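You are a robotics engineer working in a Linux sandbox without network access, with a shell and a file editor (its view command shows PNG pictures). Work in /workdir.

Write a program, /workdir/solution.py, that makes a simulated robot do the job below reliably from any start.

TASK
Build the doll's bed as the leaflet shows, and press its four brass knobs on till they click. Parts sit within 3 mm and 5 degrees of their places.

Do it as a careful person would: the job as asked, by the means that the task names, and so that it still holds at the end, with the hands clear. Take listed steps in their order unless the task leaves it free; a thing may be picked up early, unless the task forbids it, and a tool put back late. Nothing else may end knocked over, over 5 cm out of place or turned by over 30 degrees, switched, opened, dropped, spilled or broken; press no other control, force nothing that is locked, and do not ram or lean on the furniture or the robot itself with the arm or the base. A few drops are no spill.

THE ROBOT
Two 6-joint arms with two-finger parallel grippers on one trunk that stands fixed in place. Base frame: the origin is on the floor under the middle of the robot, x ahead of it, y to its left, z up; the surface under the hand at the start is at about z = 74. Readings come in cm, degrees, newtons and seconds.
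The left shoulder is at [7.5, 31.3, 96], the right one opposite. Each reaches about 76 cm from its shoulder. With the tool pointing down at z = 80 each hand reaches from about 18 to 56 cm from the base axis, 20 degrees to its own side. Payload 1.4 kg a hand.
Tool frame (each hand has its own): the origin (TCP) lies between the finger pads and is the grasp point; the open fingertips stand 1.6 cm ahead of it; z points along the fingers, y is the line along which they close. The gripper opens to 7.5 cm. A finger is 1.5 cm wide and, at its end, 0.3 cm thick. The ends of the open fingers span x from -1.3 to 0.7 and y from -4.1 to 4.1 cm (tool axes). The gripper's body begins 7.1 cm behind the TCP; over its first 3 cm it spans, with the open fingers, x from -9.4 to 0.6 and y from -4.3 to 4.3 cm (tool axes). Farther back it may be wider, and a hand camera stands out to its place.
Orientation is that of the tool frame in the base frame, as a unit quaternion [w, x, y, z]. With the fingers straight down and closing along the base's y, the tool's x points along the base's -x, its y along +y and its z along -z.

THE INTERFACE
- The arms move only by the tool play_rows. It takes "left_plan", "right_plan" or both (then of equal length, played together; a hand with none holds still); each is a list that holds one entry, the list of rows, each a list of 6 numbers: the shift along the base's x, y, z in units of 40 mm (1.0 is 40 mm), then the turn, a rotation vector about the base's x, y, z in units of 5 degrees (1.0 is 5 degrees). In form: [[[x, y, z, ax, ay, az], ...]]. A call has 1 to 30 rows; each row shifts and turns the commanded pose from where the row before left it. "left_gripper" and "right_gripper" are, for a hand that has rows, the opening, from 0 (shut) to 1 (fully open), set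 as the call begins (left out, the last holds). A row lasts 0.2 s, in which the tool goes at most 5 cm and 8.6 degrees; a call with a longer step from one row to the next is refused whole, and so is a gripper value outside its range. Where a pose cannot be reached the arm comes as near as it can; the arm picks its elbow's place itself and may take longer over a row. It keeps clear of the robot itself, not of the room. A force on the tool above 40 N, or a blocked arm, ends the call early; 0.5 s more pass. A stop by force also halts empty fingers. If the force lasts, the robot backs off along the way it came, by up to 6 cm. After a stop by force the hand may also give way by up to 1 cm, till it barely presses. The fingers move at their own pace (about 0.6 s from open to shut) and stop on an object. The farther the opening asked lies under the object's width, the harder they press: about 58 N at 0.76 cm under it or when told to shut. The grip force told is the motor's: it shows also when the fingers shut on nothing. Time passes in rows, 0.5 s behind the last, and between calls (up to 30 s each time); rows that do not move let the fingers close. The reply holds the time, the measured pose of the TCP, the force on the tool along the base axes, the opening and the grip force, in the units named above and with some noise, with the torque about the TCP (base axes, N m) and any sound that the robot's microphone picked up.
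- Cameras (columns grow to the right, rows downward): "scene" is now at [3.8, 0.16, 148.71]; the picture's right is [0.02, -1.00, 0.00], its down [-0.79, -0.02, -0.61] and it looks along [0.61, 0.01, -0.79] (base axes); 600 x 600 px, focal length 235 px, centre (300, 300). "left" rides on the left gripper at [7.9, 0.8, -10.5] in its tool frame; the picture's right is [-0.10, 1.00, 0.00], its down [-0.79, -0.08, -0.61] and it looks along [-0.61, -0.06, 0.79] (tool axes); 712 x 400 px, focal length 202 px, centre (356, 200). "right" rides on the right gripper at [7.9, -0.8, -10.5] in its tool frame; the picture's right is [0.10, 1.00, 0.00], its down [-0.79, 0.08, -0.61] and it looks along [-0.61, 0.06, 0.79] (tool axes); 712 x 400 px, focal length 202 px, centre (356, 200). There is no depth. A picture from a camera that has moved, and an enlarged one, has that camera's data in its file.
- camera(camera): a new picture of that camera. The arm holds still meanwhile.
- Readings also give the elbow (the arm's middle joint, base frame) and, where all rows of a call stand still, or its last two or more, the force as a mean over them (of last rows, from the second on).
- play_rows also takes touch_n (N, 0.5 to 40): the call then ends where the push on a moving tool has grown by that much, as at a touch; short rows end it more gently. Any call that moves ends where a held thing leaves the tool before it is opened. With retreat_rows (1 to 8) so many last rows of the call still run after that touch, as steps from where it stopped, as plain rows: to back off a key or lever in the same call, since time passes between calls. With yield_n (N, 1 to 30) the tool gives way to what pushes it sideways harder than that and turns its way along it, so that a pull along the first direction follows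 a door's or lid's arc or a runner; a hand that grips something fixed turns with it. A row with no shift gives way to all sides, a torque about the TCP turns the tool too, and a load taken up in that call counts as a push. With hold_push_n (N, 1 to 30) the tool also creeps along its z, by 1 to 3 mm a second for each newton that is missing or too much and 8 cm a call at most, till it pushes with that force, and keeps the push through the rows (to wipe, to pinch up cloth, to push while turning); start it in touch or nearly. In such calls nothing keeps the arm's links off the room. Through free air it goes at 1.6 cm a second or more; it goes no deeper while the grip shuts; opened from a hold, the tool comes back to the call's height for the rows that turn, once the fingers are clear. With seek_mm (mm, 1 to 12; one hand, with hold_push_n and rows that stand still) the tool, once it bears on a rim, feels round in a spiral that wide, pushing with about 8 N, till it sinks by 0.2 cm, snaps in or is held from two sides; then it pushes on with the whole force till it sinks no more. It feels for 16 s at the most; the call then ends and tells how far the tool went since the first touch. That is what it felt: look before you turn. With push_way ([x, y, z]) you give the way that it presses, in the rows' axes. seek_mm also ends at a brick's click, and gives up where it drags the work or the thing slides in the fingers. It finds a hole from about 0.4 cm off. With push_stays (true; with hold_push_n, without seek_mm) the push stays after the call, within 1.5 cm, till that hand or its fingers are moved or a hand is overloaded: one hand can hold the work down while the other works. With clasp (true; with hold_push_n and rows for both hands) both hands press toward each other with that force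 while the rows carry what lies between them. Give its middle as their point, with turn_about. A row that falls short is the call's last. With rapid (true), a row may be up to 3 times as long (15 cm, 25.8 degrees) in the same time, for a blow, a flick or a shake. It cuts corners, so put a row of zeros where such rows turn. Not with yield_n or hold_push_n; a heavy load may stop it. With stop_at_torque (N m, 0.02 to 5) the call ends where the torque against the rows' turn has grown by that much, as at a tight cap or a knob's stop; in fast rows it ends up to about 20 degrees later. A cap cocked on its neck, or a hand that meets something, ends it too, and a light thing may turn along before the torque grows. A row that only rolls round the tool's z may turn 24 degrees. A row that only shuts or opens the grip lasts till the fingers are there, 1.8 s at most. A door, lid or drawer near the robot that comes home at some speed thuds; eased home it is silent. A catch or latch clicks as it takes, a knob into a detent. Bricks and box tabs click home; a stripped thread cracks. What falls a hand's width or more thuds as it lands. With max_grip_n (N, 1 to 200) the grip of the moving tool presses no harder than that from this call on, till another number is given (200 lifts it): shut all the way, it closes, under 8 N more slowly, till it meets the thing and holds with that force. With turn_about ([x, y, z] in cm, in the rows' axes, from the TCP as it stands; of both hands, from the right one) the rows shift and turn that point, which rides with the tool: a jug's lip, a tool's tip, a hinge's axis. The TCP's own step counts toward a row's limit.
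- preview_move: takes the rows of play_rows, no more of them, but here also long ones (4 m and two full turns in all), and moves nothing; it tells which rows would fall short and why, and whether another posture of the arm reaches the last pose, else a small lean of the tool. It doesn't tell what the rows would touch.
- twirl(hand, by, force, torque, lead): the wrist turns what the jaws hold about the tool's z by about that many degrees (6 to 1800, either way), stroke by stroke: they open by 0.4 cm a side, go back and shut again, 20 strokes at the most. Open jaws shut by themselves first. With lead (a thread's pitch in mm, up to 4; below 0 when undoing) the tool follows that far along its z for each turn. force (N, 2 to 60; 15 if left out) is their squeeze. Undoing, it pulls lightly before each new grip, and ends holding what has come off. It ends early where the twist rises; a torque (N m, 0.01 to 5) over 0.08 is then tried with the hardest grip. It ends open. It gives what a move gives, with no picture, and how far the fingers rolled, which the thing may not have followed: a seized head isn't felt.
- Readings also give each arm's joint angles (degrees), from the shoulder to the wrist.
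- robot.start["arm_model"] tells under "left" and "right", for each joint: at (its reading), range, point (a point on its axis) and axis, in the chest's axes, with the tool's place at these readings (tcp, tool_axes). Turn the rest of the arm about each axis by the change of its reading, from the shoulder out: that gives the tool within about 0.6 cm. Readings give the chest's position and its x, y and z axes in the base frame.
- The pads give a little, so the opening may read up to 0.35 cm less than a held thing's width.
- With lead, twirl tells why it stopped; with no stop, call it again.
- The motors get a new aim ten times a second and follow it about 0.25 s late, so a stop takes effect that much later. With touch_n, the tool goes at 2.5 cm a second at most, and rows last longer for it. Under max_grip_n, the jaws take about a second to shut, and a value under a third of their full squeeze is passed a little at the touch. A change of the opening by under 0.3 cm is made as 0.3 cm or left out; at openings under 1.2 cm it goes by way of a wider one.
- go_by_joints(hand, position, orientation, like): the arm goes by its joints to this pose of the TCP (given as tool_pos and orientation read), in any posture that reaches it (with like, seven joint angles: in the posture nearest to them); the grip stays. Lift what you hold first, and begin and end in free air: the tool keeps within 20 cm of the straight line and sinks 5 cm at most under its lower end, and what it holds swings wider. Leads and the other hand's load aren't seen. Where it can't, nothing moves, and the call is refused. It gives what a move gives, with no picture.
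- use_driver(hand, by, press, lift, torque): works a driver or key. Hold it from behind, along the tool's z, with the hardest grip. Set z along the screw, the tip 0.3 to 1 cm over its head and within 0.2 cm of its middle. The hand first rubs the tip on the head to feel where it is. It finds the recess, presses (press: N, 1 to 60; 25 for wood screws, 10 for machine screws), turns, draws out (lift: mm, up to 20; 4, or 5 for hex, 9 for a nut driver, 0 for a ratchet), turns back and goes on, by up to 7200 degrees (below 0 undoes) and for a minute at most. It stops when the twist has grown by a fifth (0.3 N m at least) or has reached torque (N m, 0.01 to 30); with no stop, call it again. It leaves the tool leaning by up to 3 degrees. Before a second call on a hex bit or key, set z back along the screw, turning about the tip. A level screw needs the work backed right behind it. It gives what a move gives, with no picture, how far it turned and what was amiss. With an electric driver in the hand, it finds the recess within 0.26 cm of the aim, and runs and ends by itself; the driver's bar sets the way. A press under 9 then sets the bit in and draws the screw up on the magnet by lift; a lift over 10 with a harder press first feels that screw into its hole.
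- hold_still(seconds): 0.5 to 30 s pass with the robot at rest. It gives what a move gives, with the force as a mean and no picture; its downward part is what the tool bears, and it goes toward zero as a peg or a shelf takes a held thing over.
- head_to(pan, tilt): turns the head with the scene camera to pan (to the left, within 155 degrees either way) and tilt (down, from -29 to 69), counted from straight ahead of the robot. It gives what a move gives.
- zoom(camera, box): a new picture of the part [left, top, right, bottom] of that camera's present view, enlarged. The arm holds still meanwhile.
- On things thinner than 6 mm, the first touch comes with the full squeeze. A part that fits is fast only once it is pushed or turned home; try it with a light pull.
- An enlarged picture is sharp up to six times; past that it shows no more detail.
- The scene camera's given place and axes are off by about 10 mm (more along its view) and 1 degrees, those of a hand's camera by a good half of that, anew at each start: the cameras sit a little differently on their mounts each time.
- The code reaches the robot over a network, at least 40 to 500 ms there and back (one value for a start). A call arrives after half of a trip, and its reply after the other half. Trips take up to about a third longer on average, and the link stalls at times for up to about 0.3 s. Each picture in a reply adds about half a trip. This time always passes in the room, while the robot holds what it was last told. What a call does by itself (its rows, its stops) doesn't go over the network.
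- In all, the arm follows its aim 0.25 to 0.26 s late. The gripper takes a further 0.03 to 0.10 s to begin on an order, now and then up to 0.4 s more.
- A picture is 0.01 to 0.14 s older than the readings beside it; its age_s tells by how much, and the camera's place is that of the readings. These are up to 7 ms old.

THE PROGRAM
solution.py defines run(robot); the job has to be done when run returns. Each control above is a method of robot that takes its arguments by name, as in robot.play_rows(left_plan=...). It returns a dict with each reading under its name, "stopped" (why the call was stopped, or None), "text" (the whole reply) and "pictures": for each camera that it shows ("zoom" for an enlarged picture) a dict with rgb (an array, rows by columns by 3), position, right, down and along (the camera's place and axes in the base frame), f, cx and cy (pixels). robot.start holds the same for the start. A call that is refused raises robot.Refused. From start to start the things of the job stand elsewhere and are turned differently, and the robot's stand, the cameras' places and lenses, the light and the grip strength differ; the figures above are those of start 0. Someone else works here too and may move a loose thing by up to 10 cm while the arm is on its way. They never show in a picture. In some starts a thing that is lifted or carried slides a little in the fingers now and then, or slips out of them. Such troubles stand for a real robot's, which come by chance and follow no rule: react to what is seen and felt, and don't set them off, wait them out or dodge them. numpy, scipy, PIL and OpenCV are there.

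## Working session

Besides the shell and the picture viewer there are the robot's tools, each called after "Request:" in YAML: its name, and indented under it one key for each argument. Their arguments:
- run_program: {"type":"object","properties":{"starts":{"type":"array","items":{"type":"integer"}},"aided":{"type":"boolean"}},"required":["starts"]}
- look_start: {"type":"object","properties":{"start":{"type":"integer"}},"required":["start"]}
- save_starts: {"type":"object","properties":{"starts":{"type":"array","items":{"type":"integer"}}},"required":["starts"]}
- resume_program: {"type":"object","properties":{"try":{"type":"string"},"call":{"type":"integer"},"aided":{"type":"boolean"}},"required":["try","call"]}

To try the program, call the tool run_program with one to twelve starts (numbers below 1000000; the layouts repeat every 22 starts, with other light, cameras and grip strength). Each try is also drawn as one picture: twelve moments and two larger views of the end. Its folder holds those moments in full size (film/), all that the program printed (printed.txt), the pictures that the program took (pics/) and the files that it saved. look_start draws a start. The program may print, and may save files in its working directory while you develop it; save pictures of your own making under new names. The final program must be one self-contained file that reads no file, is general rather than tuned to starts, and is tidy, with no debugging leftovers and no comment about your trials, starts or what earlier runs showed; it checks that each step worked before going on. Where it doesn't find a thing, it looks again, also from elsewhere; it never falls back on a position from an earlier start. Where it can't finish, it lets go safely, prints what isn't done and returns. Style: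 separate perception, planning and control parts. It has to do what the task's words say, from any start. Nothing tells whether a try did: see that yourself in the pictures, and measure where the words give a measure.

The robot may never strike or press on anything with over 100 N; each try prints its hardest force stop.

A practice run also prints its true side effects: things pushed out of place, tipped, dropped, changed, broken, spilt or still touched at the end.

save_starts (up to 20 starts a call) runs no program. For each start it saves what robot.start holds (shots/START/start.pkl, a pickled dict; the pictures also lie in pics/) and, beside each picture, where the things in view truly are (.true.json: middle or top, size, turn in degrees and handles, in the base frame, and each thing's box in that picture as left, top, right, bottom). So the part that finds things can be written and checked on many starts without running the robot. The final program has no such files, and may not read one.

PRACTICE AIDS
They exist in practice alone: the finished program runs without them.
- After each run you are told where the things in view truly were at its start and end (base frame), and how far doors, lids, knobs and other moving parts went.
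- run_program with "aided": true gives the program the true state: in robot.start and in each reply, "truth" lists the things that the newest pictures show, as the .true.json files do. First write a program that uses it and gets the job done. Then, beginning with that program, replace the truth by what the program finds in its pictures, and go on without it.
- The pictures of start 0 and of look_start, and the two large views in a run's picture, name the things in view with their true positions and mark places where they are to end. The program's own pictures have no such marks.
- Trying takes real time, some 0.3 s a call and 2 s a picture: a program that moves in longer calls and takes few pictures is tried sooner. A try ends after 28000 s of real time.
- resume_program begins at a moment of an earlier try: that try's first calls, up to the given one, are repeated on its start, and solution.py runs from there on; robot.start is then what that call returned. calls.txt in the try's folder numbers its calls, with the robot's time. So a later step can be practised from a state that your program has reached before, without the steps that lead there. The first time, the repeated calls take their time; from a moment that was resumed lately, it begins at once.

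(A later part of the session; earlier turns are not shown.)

```bash
cd /workdir; cat src/i_hand.py src/j_job.py
```

```text
# ======================================================================================
# Control: what a hand does with a part
# ======================================================================================

class Setback(Exception):
    """A step didn't work; the job goes on from what it then finds."""


def key_points(*rows):
    """Rows of a point and its tolerances along the same axes; a point off the middle has a twin."""
    rows = np.array([(*point, *tolerance) for point, tolerance in rows], float)
    return np.vstack([rows, (rows * (-1, -1, 1, 1, 1, 1))[rows[:, :2].any(1)]])


FINGER_KEYS = key_points(((0, 1.5, 0.8), (0.2, 0.16, 0.18)), ((0, 0, -8), (0.6, 0.4, 9)))
JOINT_KEYS = {"tall end": key_points(((RAIL_X, 0, 0), (0.3, 0.08, 0.12)), ((0, 0, 7), (9, 0.2, 9))),
              "short end": key_points(((RAIL_X, 0, 0), (0.12, 0.035, 0.12)), ((0, 0, 7), (9, 0.15, 9))),
              "rail": key_points(((END_SPACING / 2, 0, 0), (0.04, 0.1, 0.13)), ((0, 0, 3), (9, 0.15, 9))),
              "slat": key_points(((5.1, 0, 0), (0.1, 0.09, 0.14)), ((0, 0, 3), (9, 0.17, 9))),
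              "knob": key_points(((0, 0, -KNOB_MIDDLE), (0.05, 0.05, 0.1)), ((0, 0, 3), (0.25, 0.25, 9))),
              **{kind: key_points(((7.8, 0, 0), (0.1, 0.04, 0.13)), ((0, 0, 10), (9, 0.3, 9))) for kind in PANELS}}
JOINT_SETS = np.array(list(itertools.product((False, True), repeat=6))[1:])


def best_nudge(rows, miss):
    """The step of the fewest and steadiest joints that takes away a miss (in tolerances)."""
    def trial(used):
        own, step = rows[:, used], np.zeros(6)
        step[used] = np.linalg.solve(own.T @ own + 0.15 * np.eye(used.sum()), own.T @ miss)
        left = miss - rows @ step
        scatter = np.sum((own * Drive.SCATTER[used]) ** 2)
        return left @ left + scatter + 0.15 * step @ step + 100 * max(0, np.abs(left).max() - 0.7), step

    return min(map(trial, JOINT_SETS), key=first)[1]


class Hand:
    GATE, BITE = 0.28, 0.3
    IN_GRIP = freedom((0.35, 0.06, 0.35), (0.8, 4, 0.8))
    BALL_IN_GRIP = freedom((0.25, 0.06, 0.25), 6)

    def __init__(self, world, planner, arm):
        self.world, self.planner, self.arm, self.drive = world, planner, arm, arm.drive
        self.load, self.grasp = None, None

    # ---- moving -----------------------------------------------------------------------

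    def _checked(self, reply):
        """Takes in what a move did, and notices a lost part or a stop."""
        self.world.update()
        lost = self.load is not None and self.arm.opening < self.grasp.width - 0.45
        if lost:
            self.world.parts.remove(self.load)
            self.load = None
        if reply["stopped"]:
            self.drive.anchor(self.arm.q - (0, 2, 0, 0, 0, 0))
            self.world.update()
        if lost or reply["stopped"]:
            raise Setback("the part left the fingers" if lost else f"the arm stopped: {reply['stopped']}")
        return reply

    def _joints_for(self, pose):
        q = self.arm.calibration.solve(pose.p, pose.R)
        if self.arm.linkage.room(q) < 0.5:
            raise Setback("a pose is out of reach")
        return q

    def travel(self, goal, opening=None):
        """Goes round everything to these joint angles."""
        route = self.arm.linkage.room(goal) > 0.5 and self.planner.route(self.arm, goal, max(opening or 0, self.arm.opening), self.load)
        if not route:
            raise Setback("no way is clear")
        self._checked(self.drive.travel(route, opening))

    def go_near(self, pose, opening=None):
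        self.travel(self.planner.vantage(self.arm, pose, opening or self.arm.opening, self.load), opening)

    def glide(self, *poses, speed=1.1, opening=None, wait=0):
        """Takes the tool along straight lines through these poses, by `speed` cm a row."""
        path = []
        for a, b in zip((self.arm.tool.pose, *poses), poses):
            shift, turn = a.gap_to(b)
            path += [self._joints_for(a.toward(b, share)) for share in eased(max(shift, turn / 4) / speed)]
        self._checked(self.drive.follow(path, opening, wait))

    def rise(self, height, **options):
        self.glide(self.arm.tool.pose.shifted(EZ * height), **options)

    def rest(self):
        if np.abs(self.arm.q - rest_joints(self.arm)).max() > 5:
            self.travel(rest_joints(self.arm))

    def _motion(self, points):
        """How points that ride on the tool move for a degree of each joint."""
        J = self.arm.linkage.jacobian(self.arm.q + self.arm.calibration.error(self.arm.q))
        return J[:3].T + cross(J[3:].T[None], (points - self.arm.tool.pose.p)[:, None])

    def _miss(self, body, goal, keys, above=0.0):
        """How far key points are off, in tolerances, and how the joints change that.

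        A body that is to wait `above` its goal has to be where the shoulder alone would take it there.
        """
        points = body.pose(keys[:, :3])
        motion, miss = self._motion(points), goal(keys[:, :3]) - points
        if above:
            slant = motion[:, 1] / motion[:, 1, 2:] - EZ
            miss = miss - slant * miss[:, 2:] + EZ * above
            motion = motion - slant[:, None] * motion[..., 2:]
        rows = np.swapaxes(motion @ goal.R / keys[:, None, 3:], 1, 2).reshape(-1, 6)
        return rows, (miss @ goal.R / keys[:, 3:]).ravel()

    def steer(self, body, goal, keys, above=0.0, slack=1.0, tries=8):
        """Nudges the joints till a body is at its goal; returns how many nudges that took."""
        for count in range(tries):
            rows, miss = self._miss(body, goal, keys, above)
            if np.abs(miss).max() <= slack * (1 + 0.04 * count):
                return count
            self._checked(self.drive.follow([self.arm.q + best_nudge(rows / slack, miss / slack)]))
        return tries

    def _dip(self, body, level):
        """Lowers a body's origin to a level by the shoulder alone, the steadiest way down."""
        for _ in range(3):
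            way = level - body.pose.p[2]
            if way > -0.09:
                break
            step = way / self._motion(body.pose.p[None])[0, 1, 2]
            self._checked(self.drive.follow([self.arm.q + (0, step * share, 0, 0, 0, 0) for share in (0.5, 1)]))

    def _roomiest(self, poses, width, obstacles):
        """The opening that leaves the fingers most room about a part of this width, and that room."""
        q = np.array([self.arm.calibration.solve(pose.p, pose.R) for pose in poses])
        openings = width + np.array([0.9, 1.2, 1.6, 2.1, 2.8])
        gaps = [min(np.nan_to_num(self.planner.clearance(self.arm, q, opening, obstacles, floor=False)).min(),
                    (opening - width) / 2) for opening in openings]
        return openings[np.argmax(gaps)], max(gaps)

    # ---- taking -----------------------------------------------------------------------

    def _approach(self, part, pick, span, lift):
        """Comes down till the open fingers stand about a part."""
        poses = [pick.shifted(EZ * lift * share) for share in (0, 0.3, 0.6)]
        opening, room = self._roomiest(poses, span, self.planner.obstacles(part))
        if room < 0.1:
            raise Setback(f"the fingers have no room about the {part.kind}")
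        if room < 0.7:
            above = pick.shifted(EZ * min(lift, 3.2))
            self.glide(pick.shifted(EZ * lift), above, opening=opening)
            self.steer(self.arm.tool, above, FINGER_KEYS, slack=1.3, tries=3)
            self.glide(pick, speed=0.8)
        else:
            self.glide(pick.shifted(EZ * (lift - 0.8)), pick, opening=opening)
        self.steer(self.arm.tool, pick, FINGER_KEYS, tries=4)

    def _close_on(self, part, grasp, pick):
        self._checked(self.drive.grip(0))
        if not -0.4 < self.arm.opening - grasp.width < 0.35 and not (grasp.rough and self.arm.opening > 1):
            self.drive.grip(grasp.span + 1.2)
            self.world.update()
            self.rise(self.planner.LIFT)
            raise Setback(f"the fingers didn't get the {part.kind}")
        off = self.arm.tool.pose.twist_to(pick).reshape(2, 3) @ self.arm.tool.pose.R
        part.parent, part.local = self.arm.tool, Pose(off[0] * (1, 0, 1), rot_vec(off[1] * EY)) @ grasp.local.inv
        part.doubt = self.BALL_IN_GRIP if part.kind == "knob" else self.IN_GRIP
        self.load, self.grasp = part, Grasp(grasp.local, min(grasp.width, self.arm.opening + 0.05), 0)

    def take(self, carry):
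        part, grasp, lift = carry.part, carry.grasp, self.planner.LIFT
        expected = part.pose
        self.go_near(carry.pick.shifted(EZ * lift), grasp.span + 2)
        if not self.world.inspect(part, self.arm):
            raise Setback(f"the {part.kind} isn't where it was")
        found = nearest_twin(part.kind, part.pose, expected)
        shift, turn = expected.gap_to(found)
        if shift > 2 or turn > 15:
            raise Setback(f"the {part.kind} lies otherwise than thought")
        pick = found @ expected.inv @ carry.pick
        self._approach(part, pick, grasp.span, lift)
        self._close_on(part, grasp, pick)
        self.rise(lift)

    # ---- putting ----------------------------------------------------------------------

    def _tool_for(self, pose, height=0.0):
        return pose.shifted(EZ * height) @ self.load.local.inv

    def let_go(self, settled, height):
        """Opens the fingers and draws them up; the part is expected to come to rest at a pose."""
        part, tool = self.load, self.arm.tool.pose
        poses = [tool.shifted(EZ * height * share) for share in (0, 0.3, 0.6)]
        opening, _ = self._roomiest(poses, self.grasp.width, self.planner.obstacles(part))
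        self.load = None
        part.place(settled)
        part.doubt = looseness(part.kind, settled, self.world.board) * 0.4
        self._checked(self.drive.grip(opening))
        self.rise(height)

    def set_down(self, carry):
        part, lift = self.load, self.planner.LIFT
        self.go_near(self._tool_for(carry.release, lift))
        self.world.look(self.arm, {part: part.doubt})
        goal = self._tool_for(nearest_twin(part.kind, carry.release, part.pose), 0.2)
        self.glide(goal.shifted(EZ * (lift - 1)), goal)
        self.steer(self.arm.tool, goal, FINGER_KEYS * (1, 1, 1, 2, 3, 1), tries=3)
        self.let_go(carry.settled, lift)

    def _study(self, slot):
        """Looks closely at the held part and its joint; returns the part's place there."""
        part = self.load
        entry = slot.pose.shifted(EZ * ENTRY[part.kind])
        focus = [pose(key[:3] + box(-2, 2, -2, 2, -2, 2)) for pose in (entry, part.pose)
                 for key in JOINT_KEYS[part.kind] if key[5] < 1]
        beside = [slot.supports[0].part.pose(box(-9, 9, -2, 2, 0, 8))] if part.kind == "short end" else []
        self.world.look(self.arm, {part: part.doubt, self.world.bed: on_table(0.2, 0.6)},
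                        np.vstack(focus), np.vstack(focus + beside))
        return nearest_twin(part.kind, slot.pose, part.pose)

    def _line_up(self, slot):
        """Brings the held part to the gate just over its joint, till a look finds it there."""
        part, keys, entry = self.load, JOINT_KEYS[self.load.kind], EZ * ENTRY[self.load.kind]
        seat = self._study(slot)
        if part.pose.p[2] > (seat.p + entry)[2] + 1.2:
            self.glide(self._tool_for(seat.shifted(entry), 1.8), self._tool_for(seat.shifted(entry), 0.6))
            seat = self._study(slot)
        for _ in range(4):
            if part.family == "end":
                nudges = self.steer(part, seat.shifted(EZ * 0.17), keys)
            else:
                nudges = self.steer(part, seat.shifted(entry), keys, self.GATE)
            if nudges:
                seat = self._study(slot)
            goal, above = (seat.shifted(EZ * 0.17), 0) if part.family == "end" else (seat.shifted(entry), self.GATE)
            if np.abs(self._miss(part, goal, keys, above)[1]).max() < 1.4:
                break
        return seat

    def _enter(self, slot, seat):
        """Lowers the part a little way into its joint; returns whether it went in."""
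        part, entry = self.load, ENTRY[self.load.kind]
        self._dip(part, seat.p[2] + entry - self.BITE)
        seat = self._study(slot)
        keys = JOINT_KEYS[part.kind]
        keys = keys[keys[:, 5] < 1, :3]
        off = (part.pose(keys) - seat(keys)) @ seat.R
        return off[:, 2].max() < entry - 0.08 and np.abs(off[:, :2]).max() < 0.3

    def seat(self, carry, slot):
        """Puts the held part in its slot."""
        part = self.load
        self.go_near(self._tool_for(carry.release, HOVER[part.kind]))
        for _ in range(3):
            seat = self._line_up(slot)
            if part.family == "end" or self._enter(slot, seat):
                break
            self.rise(1.5)
        else:
            raise Setback(f"the {slot.name} doesn't go in")
        seat = nearest_twin(part.kind, slot.pose, part.pose)
        if part.family == "panel":
            for share in (0.65, 0.3, 0):
                goal = seat.shifted(EZ * (0.5 + share * (ENTRY[part.kind] - 0.5)))
                self.glide(self._tool_for(goal), speed=0.6)
        self.let_go(seat, self.planner.LIFT - 1.5 * (part.kind == "knob"))

    def press(self, carry):
        """Takes a knob that stands on its peg from above and presses it home; returns whether it clicked."""
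        knob, lift = carry.part, self.planner.PRESS_LIFT
        expected = knob.pose
        self.go_near(carry.pick.shifted(EZ * lift), carry.grasp.width + 2.4)
        self.world.look(self.arm, {self.world.bed: on_table(0.2, 0.6)}, knob.pose(box(-3, 3, -3, 3, -4, 2)))
        pick = carry.pick.shifted(knob.pose.p - expected.p)
        self._approach(knob, pick, carry.grasp.width, lift)
        self.steer(self.arm.tool, pick, FINGER_KEYS, slack=0.6, tries=4)
        self._checked(self.drive.grip(0))
        clicked = abs(self.arm.opening - carry.grasp.width) < 0.4 and self._bear_down()
        self._checked(self.drive.grip(carry.grasp.width + 2))
        self.rise(lift + 1)
        return clicked

    def _bear_down(self):
        q, clicked = self.arm.q, False
        for newtons in (8, 13, 18, 23, 28, 33, 38):
            reply = self.drive.play([q + self.drive.centre + self.drive.bearing_down(q, newtons)] * 3)
            clicked = "click" in reply["text"]
            if clicked or reply["stopped"]:
                break
        self._checked(self.drive.play(np.linspace(self.drive.aim, self.drive.q + self.drive.centre, 4)[1:]))
        return clicked


# ======================================================================================
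# The job
# ======================================================================================

class Job:
    ATTEMPTS = 10

    def __init__(self, robot):
        link = Link(robot)
        self.world = World(link, [Drive(link, side) for side in ("left", "right")])
        self.planner = Planner(self.world)
        self.hands = {arm: Hand(self.world, self.planner, arm) for arm in self.world.arms}

    def rest(self, but=None):
        for arm, hand in self.hands.items():
            if arm is not but:
                hand.rest()

    def hand(self, arm):
        """One arm's hand, with the other arm out of its way."""
        self.rest(but=arm)
        return self.hands[arm]

    def prepare(self):
        """Finds the board and the parts, and how the arms and their cameras truly stand."""
        world = self.world
        for arm in world.arms:
            arm.drive.anchor(arm.q - (0, 8, 0, 0, 0, 0))
            arm.drive.travel([rest_joints(arm)], FULL_OPENING)
        if not world.first_survey():
            raise Setback("the board isn't in sight")
        for arm in world.arms:
            side = np.sign(arm.linkage.base[1])
            for k, (x, y, z, yaw) in enumerate(((40, side * 10, 102, -side * 30),
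                                                (42, np.clip(world.board.pose.p[1], -8, 8) + side * 28, 97, 0))):
                self.hand(arm).travel(arm.calibration.solve(np.array([x, y, z]), leaning(10, yaw)))
                picture = world.link.picture(arm.side)
                if k == 0:
                    arm.fit_camera([world.start_pictures[arm.side], picture])
                view = View(picture, arm.camera)
                world.fit([view], arm)
                world.find_missing(view)
        self.planner.choose_site()
        world.bed.local = self.planner.slots[0].pose.toward(self.planner.slots[1].pose, 0.5)

    def search(self, kind):
        """Looks for a missing part from the head, then with each hand from above."""
        world = self.world
        self.rest()
        world.survey()
        for arm, y, x in itertools.product(world.arms, (30, 8, 52), (40, 28)):
            if not world.missing(kind):
                return
            q = arm.calibration.solve(np.array([x, y * np.sign(arm.linkage.base[1]), 101]), leaning(5))
            if arm.linkage.room(q) > 3:
                self.hand(arm).travel(q)
                view = world.hand_view(arm)
                world.fit([view], arm)
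                world.find_missing(view, every_way=True)

    def move(self, carry, slot):
        hand = self.hand(carry.arm)
        hand.take(carry)
        if carry.settled is not None:
            hand.set_down(carry)
            return
        hand.seat(carry, slot)
        if not self.world.confirm(carry.part, slot, carry.arm):
            raise Setback(f"the {slot.name} isn't in its place")

    def recover(self):
        """Leaves no part in a hand."""
        for arm, hand in self.hands.items():
            if hand.load is not None:
                hand.set_down(self.planner.put_aside(hand.load, arm))

    def attempt(self, step, *arguments):
        """Repeats a step till it is done, for some attempts; returns whether it is."""
        for _ in range(self.ATTEMPTS):
            try:
                self.recover()
                if step(*arguments):
                    return True
            except Setback as setback:
                print(f"Setback: {setback}.")
        return False

    def make_room(self):
        """Moves one loose part out of the bed's way; returns whether none is left to move."""
        for part in filter(self.planner.in_the_way, self.world.loose()):
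            slot = [slot for slot in self.planner.slots if slot.kind == part.kind][-1]
            carry = self.planner.next_carry([part], slot, for_long=True)
            if carry:
                self.move(carry, slot)
                return False
        return True

    def fill(self, slot):
        """Makes one move toward filling a slot; returns whether it is filled."""
        carry = self.planner.next_carry(self.world.loose(slot.kind), slot)
        if carry is None:
            self.search(slot.kind)
            raise Setback(f"no {slot.kind} was within reach")
        self.move(carry, slot)
        return slot.part is not None

    def press(self, slot):
        carry = self.planner.press(slot.part)
        if carry is None:
            raise Setback(f"the {slot.name} can't be reached from above")
        return self.hand(carry.arm).press(carry)

    def build(self):
        """Builds the bed in the leaflet's order; returns what is left undone."""
        self.prepare()
        self.attempt(self.make_room)
        for k, slot in enumerate(self.planner.slots):
            if not (self.attempt(self.fill, slot) and (slot.kind != "knob" or self.attempt(self.press, slot))):
                return [later.name for later in self.planner.slots[k:]]
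        return []


def run(robot):
    job = Job(robot)
    undone = job.build()
    job.rest()
    print("Not done: " + ", ".join(undone) + "." if undone else "The bed is built.")
```

```bash
cd /workdir; cat dev/harness.py dev/state.py dev/x_press.py dev/rp.py dev/draw.py dev/b.sh dev/build.sh; cat dev/cfg.json
```

```text
class Stop(BaseException): pass
H=dict(n=0,pics=0,depth=0,t0=time.time(),limit=1e9,job=None,fits=0)
def log(*a):
    j=H['job']; t=j.world.link.readings['time'] if j else 0
    H['log'].write(f"{H['n']:4d} {t:6.1f} "+' '*H['depth']+' '.join(f'{x:.2f}' if isinstance(x,float) else str(x) for x in a)+'\n'); H['log'].flush()
def rec(**k): pickle.dump(dict(n=H['n'],**k),H['rec']); H['rec'].flush()
def fp(p): return f'({p.p[0]:.2f},{p.p[1]:.2f},{p.p[2]:.2f} y{p.yaw:.1f} t{p.tilt:.1f})'
def hook(cls,name,before=None,after=None):
    old=getattr(cls,name)
    def new(self,*a,**k):
        c=before(self,*a,**k) if before else None
        H['depth']+=1
        try: r=old(self,*a,**k)
        finally: H['depth']-=1
        if after: after(self,c,r,*a,**k)
        return r
    setattr(cls,name,new)
def install():
    np.set_printoptions(precision=2,suppress=True,linewidth=250)
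    H['log']=open('log.txt','w'); H['rec']=open('rec.pkl','wb')
    def call_b(s,name,**k):
        if s.readings['time']>H['limit'] or os.path.exists('/workdir/dev/STOP'): raise Stop()
    def call_a(s,c,r,name,**k):
        H['n']+=1
        odd=[l for l in r['text'].split('\n') if not l.startswith(('time','left_','right_','chest','head pan','left joints','right joints')) and l.strip()]
        if name in('camera','zoom'):
            for p in r['pictures'].values(): p['rgb']=np.ascontiguousarray(p['rgb']); H.setdefault('ids',{})[id(p['rgb'])]=(H['pics'],{q:v for q,v in p.items() if q!='rgb'}); H['pics']+=1
            odd=[l for l in odd if 'ound' in l or 'hear' in l]
        if odd or r['stopped']: log('!!',name,r['stopped'],' | '.join(odd)[:300])
    hook(Link,'call',call_b,call_a)
    def fol_a(s,c,r,path,*a,**k):
        rec(t='move',side=s.side,q0=c[0],lead=c[1],goal=path[-1],prev=path[-3:],rows=len(path),q=s.q,F=s.reading('contact_force'),T=s.reading('wrist_torque'))
        log('mv',s.side[0],len(path),'d',path[-1]-c[0],'e',s.q-path[-1])
    hook(Drive,'follow',lambda s,*a,**k:(s.q,{w:v.copy() for w,v in s.lead.items()}),fol_a)
    hook(Drive,'grip',None,lambda s,c,r,o:log('grip',float(o),'->',s.reading('width')))
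    def tag(f):
        W=H['job'].world
        return 'bed' if f is W.bed else W.parts.index(f) if f in W.parts else None
    def vtag(v):
        W=H['job'].world; cams={id(W.scene):'scene',**{id(a.camera):a.side for a in W.arms}}
        return (cams[id(v.camera)],*H['ids'].get(id(v.rgb),(None,None)))
    def fit_b(s,views,arm=None,suspects=None):
        s.update(); return snap(H['job']),{f:f.pose for f in [*(suspects or {}),*([arm.tool] if arm else [])]},{tag(f):b for f,b in (suspects or {}).items()},list(s.parts),time.process_time(),{f:f.local for f in suspects or {}}
    def fit_a(s,c,r,views,arm=None,suspects=None):
        rec(t='fit',k=H['fits'],before=c[0],after=snap(H['job']),views=[vtag(v) for v in views],arm=arm and arm.side,suspects=c[2]); 
        o=f"FIT#{H['fits']} v{len(views)} q{r.quality():.2f}"; H['fits']+=1
        for f,p in c[1].items():
            g=c[5][f].gap_to(f.local) if f in c[5] else p.gap_to(f.pose)
            o+=f" | {getattr(f,'kind','bed' if f is s.bed else 'tool')} {g[0]:.2f},{g[1]:.1f}"+(f" q{r.quality(f):.2f}/{r.seen(f)} {fp(f.pose)}" if f.solid else '')
        gone=[p.kind+fp(p.pose) for p in c[3] if p not in s.parts]
        log(o,('GONE '+str(gone)) if gone else '',f'{time.process_time()-c[4]:.1f}s')
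    hook(World,'fit',fit_b,fit_a)
    def truth(kind=None):
        T=H['job'].world.link.readings.get('truth') or []; T=T['things'] if isinstance(T,dict) else T
        return T
    def near_truth(part):
        T=[t for t in truth() if part.family in t['name']]
        if not T: return ''
        t=min(T,key=lambda t:norm(np.array(t['centre'])-part.middle)); return f"T{t['centre']} y{t['yaw']} t{t['tilt']} d{np.array(t['centre'])-part.middle}"
    H['near_truth']=near_truth
    def insp_a(s,c,r,part,arm):
        g=c.gap_to(nearest_twin(part.kind,part.pose,c)); log('inspect',r,part.kind,fp(part.pose),f'moved {g[0]:.2f},{g[1]:.0f}',near_truth(part)); rec(t='inspect',after=snap(H['job']),pics=H['pics'])
    hook(World,'inspect',lambda s,part,arm:part.pose,insp_a)
    hook(World,'confirm',None,lambda s,c,r,part,slot,arm:log('CONFIRM',r,slot.name,fp(part.pose),'slot',fp(slot.pose),near_truth(part)))
    hook(World,'find_missing',lambda s,*a,**k:list(s.parts),lambda s,c,r,*a,**k:len(c)!=len(s.parts) and log('found',[p.kind+fp(p.pose) for p in s.parts if p not in c]))
    hook(Hand,'steer',lambda s,b,g,k,above=0.,**kw:log('steer',s._miss(b,g,k,above)[1].round(1)),lambda s,c,r,b,g,k,above=0.,**kw:r and log('steered',r,s._miss(b,g,k,above)[1].round(1)))
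    def study_a(s,c,r,slot):
        p=s.load; K=JOINT_KEYS[p.kind]; K=K[K[:,5]<1,:3]; log('study off',((p.pose(K)-r(K))@r.R-EZ*ENTRY[p.kind]).ravel(),near_truth(p),*[near_truth(u.part) for u in slot.supports])
    hook(Hand,'_study',None,study_a)
    hook(Hand,'_enter',None,lambda s,c,r,*a:log('ENTER',r))
    hook(Hand,'_roomiest',None,lambda s,c,r,*a:log('room',float(r[0]),float(r[1])))
    def step_b(s,step,*a): pass
    def mark(s,*a): rec(t='step',state=snap(s)); log('----')
    for n in('fill','make_room','press'): hook(Job,n,mark)
    hook(Job,'move',lambda s,c,slot:log('MOVE',c.part.kind,fp(c.part.pose),'->',slot.name if c.settled is None else 'park',fp(c.release),c.arm.side,f'cost {c.cost:.1f} rough {c.grasp.rough} lean {np.degrees(np.arccos(-c.pick.R[2,2])):.0f}'))
    hook(Hand,'press',lambda s,c:log('PRESS',fp(c.part.pose),c.arm.side,f'lean {np.degrees(np.arccos(-c.pick.R[2,2])):.0f}'),lambda s,c,r,*a:log('PRESSED',r))
    oi=Setback.__init__
    def init(s,*a): oi(s,*a); log('SETBACK',*a)
    Setback.__init__=init
    globals()['print']=lambda *a:None
def layout_of(st):
    best=[]
    for k in range(20):
        d=json.load(open('/workdir/dev/layouts.json'))[str(k)]; best.append((norm(np.array(d)-np.r_[st['left_tool_pos'],st['right_tool_pos'],st['head pan, tilt']]),k))
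    return min(best)
def run(robot):
    import builtins
    install(); cfg=json.load(open('/workdir/dev/cfg.json')); H['limit']=cfg.get('limit',1e9); out=''
    try:
        if cfg.get('resume'):
            d,n=cfg['resume']; d='/workdir/runs/'+d; st=pickle.load(open(d+'/start.pkl','rb')); now=dict(robot.start)
            job=Job(FakeRobot(st)); job.world.link.robot=robot; H['job']=job; H['n']=n
            restore(job,[r for r in records(d) if r['t']=='step' and r['n']==n][-1]['state']); job.prepare=lambda:None
        else:
            st=dict(robot.start); job=H['job']=Job(robot)
        pickle.dump(st,open('start.pkl','wb')); H['layout']=layout_of(st)[1]; log('cwd',os.getcwd(),layout_of(st))
        out=experiment(job,cfg)
    except Stop: out='stopped'
    except Exception: log(traceback.format_exc()); out=traceback.format_exc()[-200:]
    rec(t='end',state=snap(H['job'])); log('END',out)
    builtins.print(out,f"calls {H['n']} pics {H['pics']} real {time.time()-H['t0']:.0f} cpu {time.process_time():.0f}")
def experiment(job,cfg):
    only=cfg.get('slots',{}).get(str(H['layout']))
    if only is None:
        u=job.build(); job.rest(); return f'undone {u[:1]}'
    job.prepare()
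    if 1 not in only: job.planner.room_before=lambda kind:[] if 'end' in kind else job.planner.ghosts(job.planner.slots[:1]); job.planner.in_the_way=lambda p:'end' not in p.kind and gap_between(p,job.planner.room_before(p.kind))<1.5 and p.family not in('panel','holder')
    job.attempt(job.make_room)
    for k in only:
        slot=job.planner.slots[k]
        if not(job.attempt(job.fill,slot) and (slot.kind!='knob' or job.attempt(job.press,slot))): return 'failed '+slot.name
    job.rest(); return 'ok'
import pickle,time,traceback,os,json,glob
def _P(p): return (p.p.copy(),p.R.copy())
def snap(job):
    W=job.world; tags={id(W.bed):'bed',**{id(a.tool):a.side for a in W.arms}}
    def part(p): return dict(kind=p.kind,local=_P(p.local),parent=tags.get(id(p.parent)),built=p.built,doubt=p.doubt,extra={k:v for k,v in vars(p).items() if isinstance(v,(bool,int,float))})
    idx=lambda p: W.parts.index(p) if p in W.parts else None
    cams={id(W.scene):'scene',**{id(a.camera):a.side for a in W.arms}}
    S=job.planner.slots
    return dict(scene=_P(W.scene.local),board=_P(W.board.local),bed=_P(W.bed.local),felt={cams[id(k)]:v for k,v in W.felt.items()},
        readings={k:v for k,v in W.link.readings.items() if k not in('pictures','arm_model')},
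        arms=[dict(cam=_P(a.camera.local),x=a.calibration.x.copy(),P=a.calibration.P.copy(),at=a.calibration.looked_at.copy(),aim=a.drive.aim.copy(),lead={k:v.copy() for k,v in a.drive.lead.items()},
                   load=idx(job.hands[a].load),grasp=job.hands[a].grasp and (_P(job.hands[a].grasp.local),job.hands[a].grasp.width)) for a in W.arms],
        parts=[part(p) for p in W.parts],holder=W.holder and part(W.holder),site=S and _P(S[0].pose@Pose((0,-END_SPACING/2,0))),slots=[idx(s.part) for s in S])
def restore(job,s,readings=True):
    W=job.world; tags={'bed':W.bed,None:None,**{a.side:a.tool for a in W.arms}}; cams={'scene':W.scene,**{a.side:a.camera for a in W.arms}}
    def part(d):
        p=Part(d['kind'],Pose(*d['local'])); vars(p).update(d['extra']); p.parent=tags[d['parent']]; p.built=d['built']; p.doubt=d['doubt']; return p
    W.scene.local,W.board.local,W.bed.local=(Pose(*s[k]) for k in('scene','board','bed')); W.felt={cams[k]:v for k,v in s['felt'].items()}
    if readings: W.link.readings={**W.link.readings,**s['readings']}
    W.parts=[part(d) for d in s['parts']]; W.holder=s['holder'] and part(s['holder'])
    for a,d in zip(W.arms,s['arms']):
        a.camera.local=Pose(*d['cam']); c=a.calibration; c.x,c.P,c.looked_at=d['x'].copy(),d['P'].copy(),d['at'].copy(); a.drive.aim=d['aim']; a.drive.lead={k:v.copy() for k,v in d['lead'].items()}
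        h=job.hands[a]; h.load=None if d['load'] is None else W.parts[d['load']]; h.grasp=d['grasp'] and Grasp(Pose(*d['grasp'][0]),d['grasp'][1],0)
    if s['site']:
        job.planner.slots=bed_slots(Pose(*s['site']))
        for sl,k in zip(job.planner.slots,s['slots']): sl.part=None if k is None else W.parts[k]
    W.update()
class FakeRobot:
    def __init__(s,st): s.start=st
def records(d):
    out=[]
    with open(d+'/rec.pkl','rb') as f:
        while True:
            try: out.append(pickle.load(f))
            except Exception: return out
def _bear_down(self):
    q, clicked = self.arm.q, False; p0=self.arm.tool.pose.p
    log('bear start F',self.drive.reading('contact_force'),self.drive.reading('wrist_torque'))
    for newtons in (4, 8, 12, 16, 20, 24, 28, 32, 36):
        reply = self.drive.play([q + self.drive.centre + self.drive.bearing_down(q, newtons)] * 3)
        self.world.update()
        log('bear',newtons,'ff',self.drive.bearing_down(q, newtons),'dq',self.arm.q-q,'dp',self.arm.tool.pose.p-p0,'F',self.drive.reading('contact_force'),self.drive.reading('wrist_torque'))
        clicked = "click" in reply["text"]
        if clicked or reply["stopped"]:
            break
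    self._checked(self.drive.play(np.linspace(self.drive.aim, self.drive.q + self.drive.centre, 4)[1:]))
    log('bear end','dq',self.arm.q-q,'dp',self.arm.tool.pose.p-p0,'F',self.drive.reading('contact_force'))
    return True
Hand._bear_down=_bear_down
import sys; sys.path.insert(0,'/workdir/dev')
from env import *
exec(open('/workdir/dev/state.py').read())
class Run:
    def __init__(s,name):
        s.d='/workdir/runs/'+name; s.st=pickle.load(open(s.d+'/start.pkl','rb')); s.R=records(s.d); s.job=Job(FakeRobot(s.st)); s.W=s.job.world
        s.files=[f for f in sorted(glob.glob(s.d+'/pics/*.png'),key=lambda f:int(os.path.basename(f).split('_')[0])) if not os.path.basename(f).startswith('000')]
        s.cams={'scene':s.W.scene,**{a.side:a.camera for a in s.W.arms}}; s.fits={r['k']:r for r in s.R if r['t']=='fit'}
    def view(s,cam,i,meta=None): return View({**load_pic(s.files[i]),**(meta or {})},s.cams[cam])
    def at(s,k,when='before'):
        r=s.fits[k]; restore(s.job,r[when]); W=s.W; arm={a.side:a for a in W.arms}.get(r['arm'])
        return [s.view(*v) for v in r['views'] if v[1] is not None],arm,{(W.bed if t=='bed' else W.parts[t]):b for t,b in r['suspects'].items() if t is not None and when=='before'}
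    def draw(s,V,scale=1): return [overlay(v,s.W.things+[s.W.board],s.W.screens,4,scale) for v in V]
if __name__=='__main__':
    r=Run(sys.argv[1]); ims=[]
    for k in sys.argv[2:]:
        k,*sel=k.split(':'); V,a,S=r.at(int(k.rstrip('b')),'before' if k[-1]=='b' else 'after'); ims+=r.draw([V[int(i)] for i in sel] if sel else V)
    sheet(ims,2 if len(ims)!=3 else 3,'/tmp/l.png')
def cam_pose(p):
    u,_,vt=np.linalg.svd(np.c_[p['right'],p['down'],p['along']]); return Pose(p['position'],u@vt)
def overlay(view,bodies,screens=(),spacing=4,scale=1,col=(0,255,255)):
    im=cv2.resize(view.rgb,None,fx=scale,fy=scale,interpolation=cv2.INTER_CUBIC) if scale!=1 else view.rgb.copy()
    for b in bodies:
        o=Outline(view,b,view.outside(list(bodies)+[s for s in screens if s not in bodies]),spacing)
        if len(o.points)==0: continue
        for u in (o.image()[0]+.5)*scale-.5:
            im[int(np.clip(round(u[1]),0,im.shape[0]-1)),int(np.clip(round(u[0]),0,im.shape[1]-1))]=col
    return im
def sheet(ims,cols,path,rot=True):
    from PIL import Image
    ims=[i[::-1,::-1] if rot and i.shape[0]*712==i.shape[1]*400 else i for i in ims]
    h=max(i.shape[0] for i in ims);w=max(i.shape[1] for i in ims)
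    W=np.zeros((h*((len(ims)+cols-1)//cols),w*cols,3),np.uint8)
    for k,i in enumerate(ims): W[k//cols*h:k//cols*h+i.shape[0],k%cols*w:k%cols*w+i.shape[1]]=i
    Image.fromarray(W).save(path)
def rectify(view,pose,axis,level,r0,r1,ppc=100,grid=.5):
    a=np.arange(r0[0],r0[1],1/ppc); b=np.arange(r1[1],r1[0],-1/ppc); A,Bq=np.meshgrid(a,b)
    P=np.insert(np.stack([A,Bq],-1),axis,level,axis=-1)
    px=view.project(pose(P))[0].astype(np.float32)
    im=cv2.remap(view.rgb,px,None,cv2.INTER_CUBIC); im=(255*(im/255.)**.7).astype(np.uint8); ov=im.copy()
    for x in np.arange(np.ceil(r0[0]/grid)*grid,r0[1],grid):
        u=int(round((x-r0[0])*ppc)); cv2.line(ov,(u,0),(u,len(b)),(0,255,255),1); cv2.putText(im,'%g'%round(x,2),(u+2,10),0,.35,(255,255,255))
    for y in np.arange(np.ceil(r1[0]/grid)*grid,r1[1],grid):
        u=int(round((r1[1]-y)*ppc)); cv2.line(ov,(0,u),(len(a),u),(0,255,255),1); cv2.putText(im,'%g'%round(y,2),(0,u-2),0,.35,(255,255,255))
    return cv2.addWeighted(im,.65,ov,.35,0)
def resid(fit,view,scale=2,gain=6):
    im=cv2.resize(view.rgb,None,fx=scale,fy=scale,interpolation=cv2.INTER_CUBIC)
    for o in fit.outlines(fit.spacing):
        if o.view is view:
            px,n,_=o.image(); off,st=view.edges_across(px,n,3); like=st*np.exp(-.5*off**2/2.); k=like.argmax(1); i=np.arange(len(k))
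            for p,nn,d,l in zip(px,n,off[i,k],like[i,k]):
                a=(p+.5)*scale-.5; b=a+nn*d*scale*gain
                if l>.1: cv2.line(im,tuple((a*16).astype(int)),tuple((b*16).astype(int)),(255,0,255),1,cv2.LINE_AA,4)
                cv2.circle(im,tuple((a*16).astype(int)),16,(0,255,255) if l>.1 else (255,0,0),-1,cv2.LINE_AA,4)
    return im
#!/bin/bash
cd /workdir; rm -f dev/STOP; dev/build.sh dev/state.py dev/harness.py "$@"
#!/bin/bash
# usage: build.sh [extra.py ...]  -> solution.py
cd /workdir; cat src/*.py "$@" > solution.py; python -c "import ast;ast.parse(open('solution.py').read())"; wc -l solution.py
{"limit":230,"slots":{"2":[0,13,11],"5":[0,13,11],"8":[0,13,11],"14":[0,13,11],"17":[0,9,13],"12":[0,9,13],"9":[0,9,13]}}
```

```bash
cd /workdir; grep -hE "bear|snap|thud|PRESS" runs/012_start14/log.txt | cut -c1-230; echo; grep -hE "bear|snap|thud|PRESS" runs/012_start2/log.txt | cut -c1-230
```

```text
  89  112.9  PRESS (37.40,16.63,93.20 y83.3 t0.0) left lean 10
  96  121.6   bear start F [0.4, -0.8, 0.0] [0.0, 0.04, 0.07]
  97  122.8   bear 4 ff [ 0.    0.94  0.68 -0.27 -0.07 -0.02] dq [-0.03  0.06  0.01  0.01 -0.02  0.03] dp [-0.02 -0.01 -0.04] F [-1.4, 0.3, 1.0] [0.0, 0.07, 0.01]
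  98  124.0   bear 8 ff [ 0.    1.87  1.36 -0.54 -0.14 -0.04] dq [-0.03  0.1   0.02  0.03 -0.13  0.03] dp [-0.02  0.03 -0.07] F [0.8, 0.0, 6.2] [-0.07, 0.11, 0.05]
  99  125.1   bear 12 ff [ 0.    2.81  2.05 -0.81 -0.22 -0.06] dq [-0.03  0.1   0.11 -0.07 -0.13  0.03] dp [-0.02  0.03 -0.11] F [2.4, -1.4, 10.4] [-0.07, 0.11, 0.08]
 100  126.3   bear 16 ff [ 0.    3.75  2.73 -1.08 -0.29 -0.08] dq [-0.13  0.15  0.15 -0.06 -0.12  0.04] dp [-0.07 -0.01 -0.15] F [1.9, 0.3, 14.1] [-0.03, 0.17, 0.03]
 101  127.4   bear 20 ff [ 0.    4.68  3.41 -1.35 -0.36 -0.1 ] dq [-0.12  0.14  0.25 -0.14 -0.22 -0.06] dp [-0.07  0.01 -0.2 ] F [1.9, -1.6, 17.9] [0.01, 0.14, -0.03]
 102  128.6   bear 24 ff [ 0.    5.62  4.09 -1.62 -0.43 -0.12] dq [-0.09  0.28  0.18 -0.06 -0.21  0.01] dp [-0.07  0.03 -0.24] F [-2.3, 1.9, 20.9] [-0.07, 0.01, 0.03]
 103  129.7   bear 28 ff [ 0.    6.56  4.78 -1.89 -0.51 -0.13] dq [-0.01  0.34  0.23 -0.07 -0.19 -0.07] dp [-0.07  0.08 -0.3 ] F [-1.3, 0.7, 23.4] [-0.02, 0.03, -0.05]
 104  130.9   bear 32 ff [ 0.    7.5   5.46 -2.16 -0.58 -0.15] dq [-0.01  0.72  0.59 -0.14 -0.19 -0.07] dp [-0.22  0.15 -0.67] F [1.1, -1.1, 27.2] [-0.01, -0.01, -0.01]
 105  132.1   bear 36 ff [ 0.    8.43  6.14 -2.43 -0.65 -0.17] dq [-0.11  0.93  0.6  -0.12 -0.21  0.04] dp [-0.26  0.11 -0.8 ] F [0.1, 0.2, 29.3] [-0.05, 0.05, 0.06]
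 106  133.2   bear end dq [-0.06  0.01  0.15 -0.04 -0.1   0.03] dp [-0.06  0.02 -0.07] F [-1.7, 0.2, 2.9]
 108  136.3  PRESSED True
 137  173.0    !! play_rows None heard: thud

  93  140.2  PRESS (38.04,4.99,93.20 y-40.3 t0.0) left lean 10
 104  153.9   bear start F [2.1, -1.1, 0.2] [0.02, 0.03, -0.01]
 105  155.1   bear 4 ff [ 0.    1.09  0.71 -0.11 -0.19  0.06] dq [0.12 0.05 0.03 0.01 0.   0.03] dp [ 0.04  0.08 -0.05] F [0.5, -0.7, 1.1] [0.03, 0.04, 0.01]
 106  156.3   bear 8 ff [ 0.    2.18  1.42 -0.23 -0.38  0.11] dq [-0.04  0.11  0.09 -0.   -0.08  0.03] dp [-0.03  0.03 -0.11] F [-0.4, -0.3, 4.8] [0.08, 0.09, 0.04]
 107  157.4   bear 12 ff [ 0.    3.26  2.12 -0.34 -0.58  0.17] dq [-0.11  0.21  0.07 -0.03 -0.18  0.01] dp [-0.04 -0.   -0.17] F [0.7, -0.1, 9.7] [0.1, 0.03, -0.03]
 108  158.6   bear 16 ff [ 0.    4.35  2.83 -0.45 -0.77  0.22] dq [-0.04  0.27  0.09 -0.02 -0.2  -0.02] dp [-0.02  0.05 -0.22] F [-0.5, 0.3, 12.6] [0.02, 0.01, -0.03]
 109  159.8   bear 20 ff [ 0.    5.44  3.54 -0.56 -0.96  0.28] dq [-0.12  0.32  0.16 -0.13 -0.27  0.01] dp [-0.03  0.02 -0.29] F [2.0, -1.4, 17.4] [-0.01, 0.02, 0.02]
 110  161.0   bear 24 ff [ 0.    6.53  4.25 -0.68 -1.15  0.33] dq [-0.02  0.37  0.19 -0.11 -0.31  0.05] dp [ 0.01  0.1  -0.33] F [0.0, -0.7, 21.3] [0.04, -0.03, 0.02]
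 111  162.2   bear 28 ff [ 0.    7.61  4.95 -0.79 -1.34  0.39] dq [-0.12  0.45  0.31 -0.1  -0.4   0.05] dp [-0.07  0.1  -0.43] F [-1.0, 0.5, 23.9] [0.03, -0.06, 0.05]
 112  163.4   !! play_rows None heard: snap
 112  163.4   bear 32 ff [ 0.    8.7   5.66 -0.9  -1.53  0.45] dq [-0.05  0.62  0.77 -0.33 -0.45  0.09] dp [-0.13  0.23 -0.75] F [0.9, -0.7, 28.0] [0.15, -0.16, 0.05]
 113  164.6   bear 36 ff [ 0.    9.79  6.37 -1.01 -1.73  0.5 ] dq [-0.04  1.06  0.82 -0.42 -0.49  0.1 ] dp [-0.13  0.25 -1.06] F [2.7, -2.4, 30.9] [0.0, -0.16, 0.03]
 114  165.8   bear end dq [-0.12  0.11  0.3  -0.31 -0.31  0.01] dp [-0.    0.01 -0.2 ] F [-0.3, 0.3, 3.7]
 116  168.5  PRESSED True
 156  216.3  PRESS (55.35,4.92,93.20 y26.3 t0.0) left lean 35
 163  226.4   bear start F [6.0, -2.2, 1.1] [0.03, 0.05, -0.01]
 164  227.6   bear 4 ff [ 0.    1.5   0.94  1.74 -0.97  0.05] dq [-0.02  0.04  0.11  0.09 -0.11  0.13] dp [-0.05  0.04 -0.11] F [5.1, -2.5, 4.2] [-0.05, -0.03, 0.02]
 165  228.8   bear 8 ff [ 0.    3.    1.87  3.47 -1.94  0.09] dq [-0.02  0.16  0.12  0.17 -0.29  0.1 ] dp [-0.07  0.11 -0.26] F [3.3, -0.5, 7.3] [0.0, 0.05, -0.02]
 166  230.0   bear 12 ff [ 0.    4.49  2.81  5.21 -2.91  0.14] dq [-0.01  0.21  0.21  0.2  -0.48  0.14] dp [-0.08  0.18 -0.36] F [4.7, -0.6, 11.7] [-0.01, 0.04, -0.01]
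 167  231.2   !! play_rows None heard: snap
 167  231.2   bear 16 ff [ 0.    5.99  3.75  6.94 -3.89  0.19] dq [-0.02  0.05  0.95 -0.28 -0.59  0.12] dp [-0.14  0.22 -0.58] F [5.9, -2.2, 16.0] [0.1, -0.13, 0.02]
```

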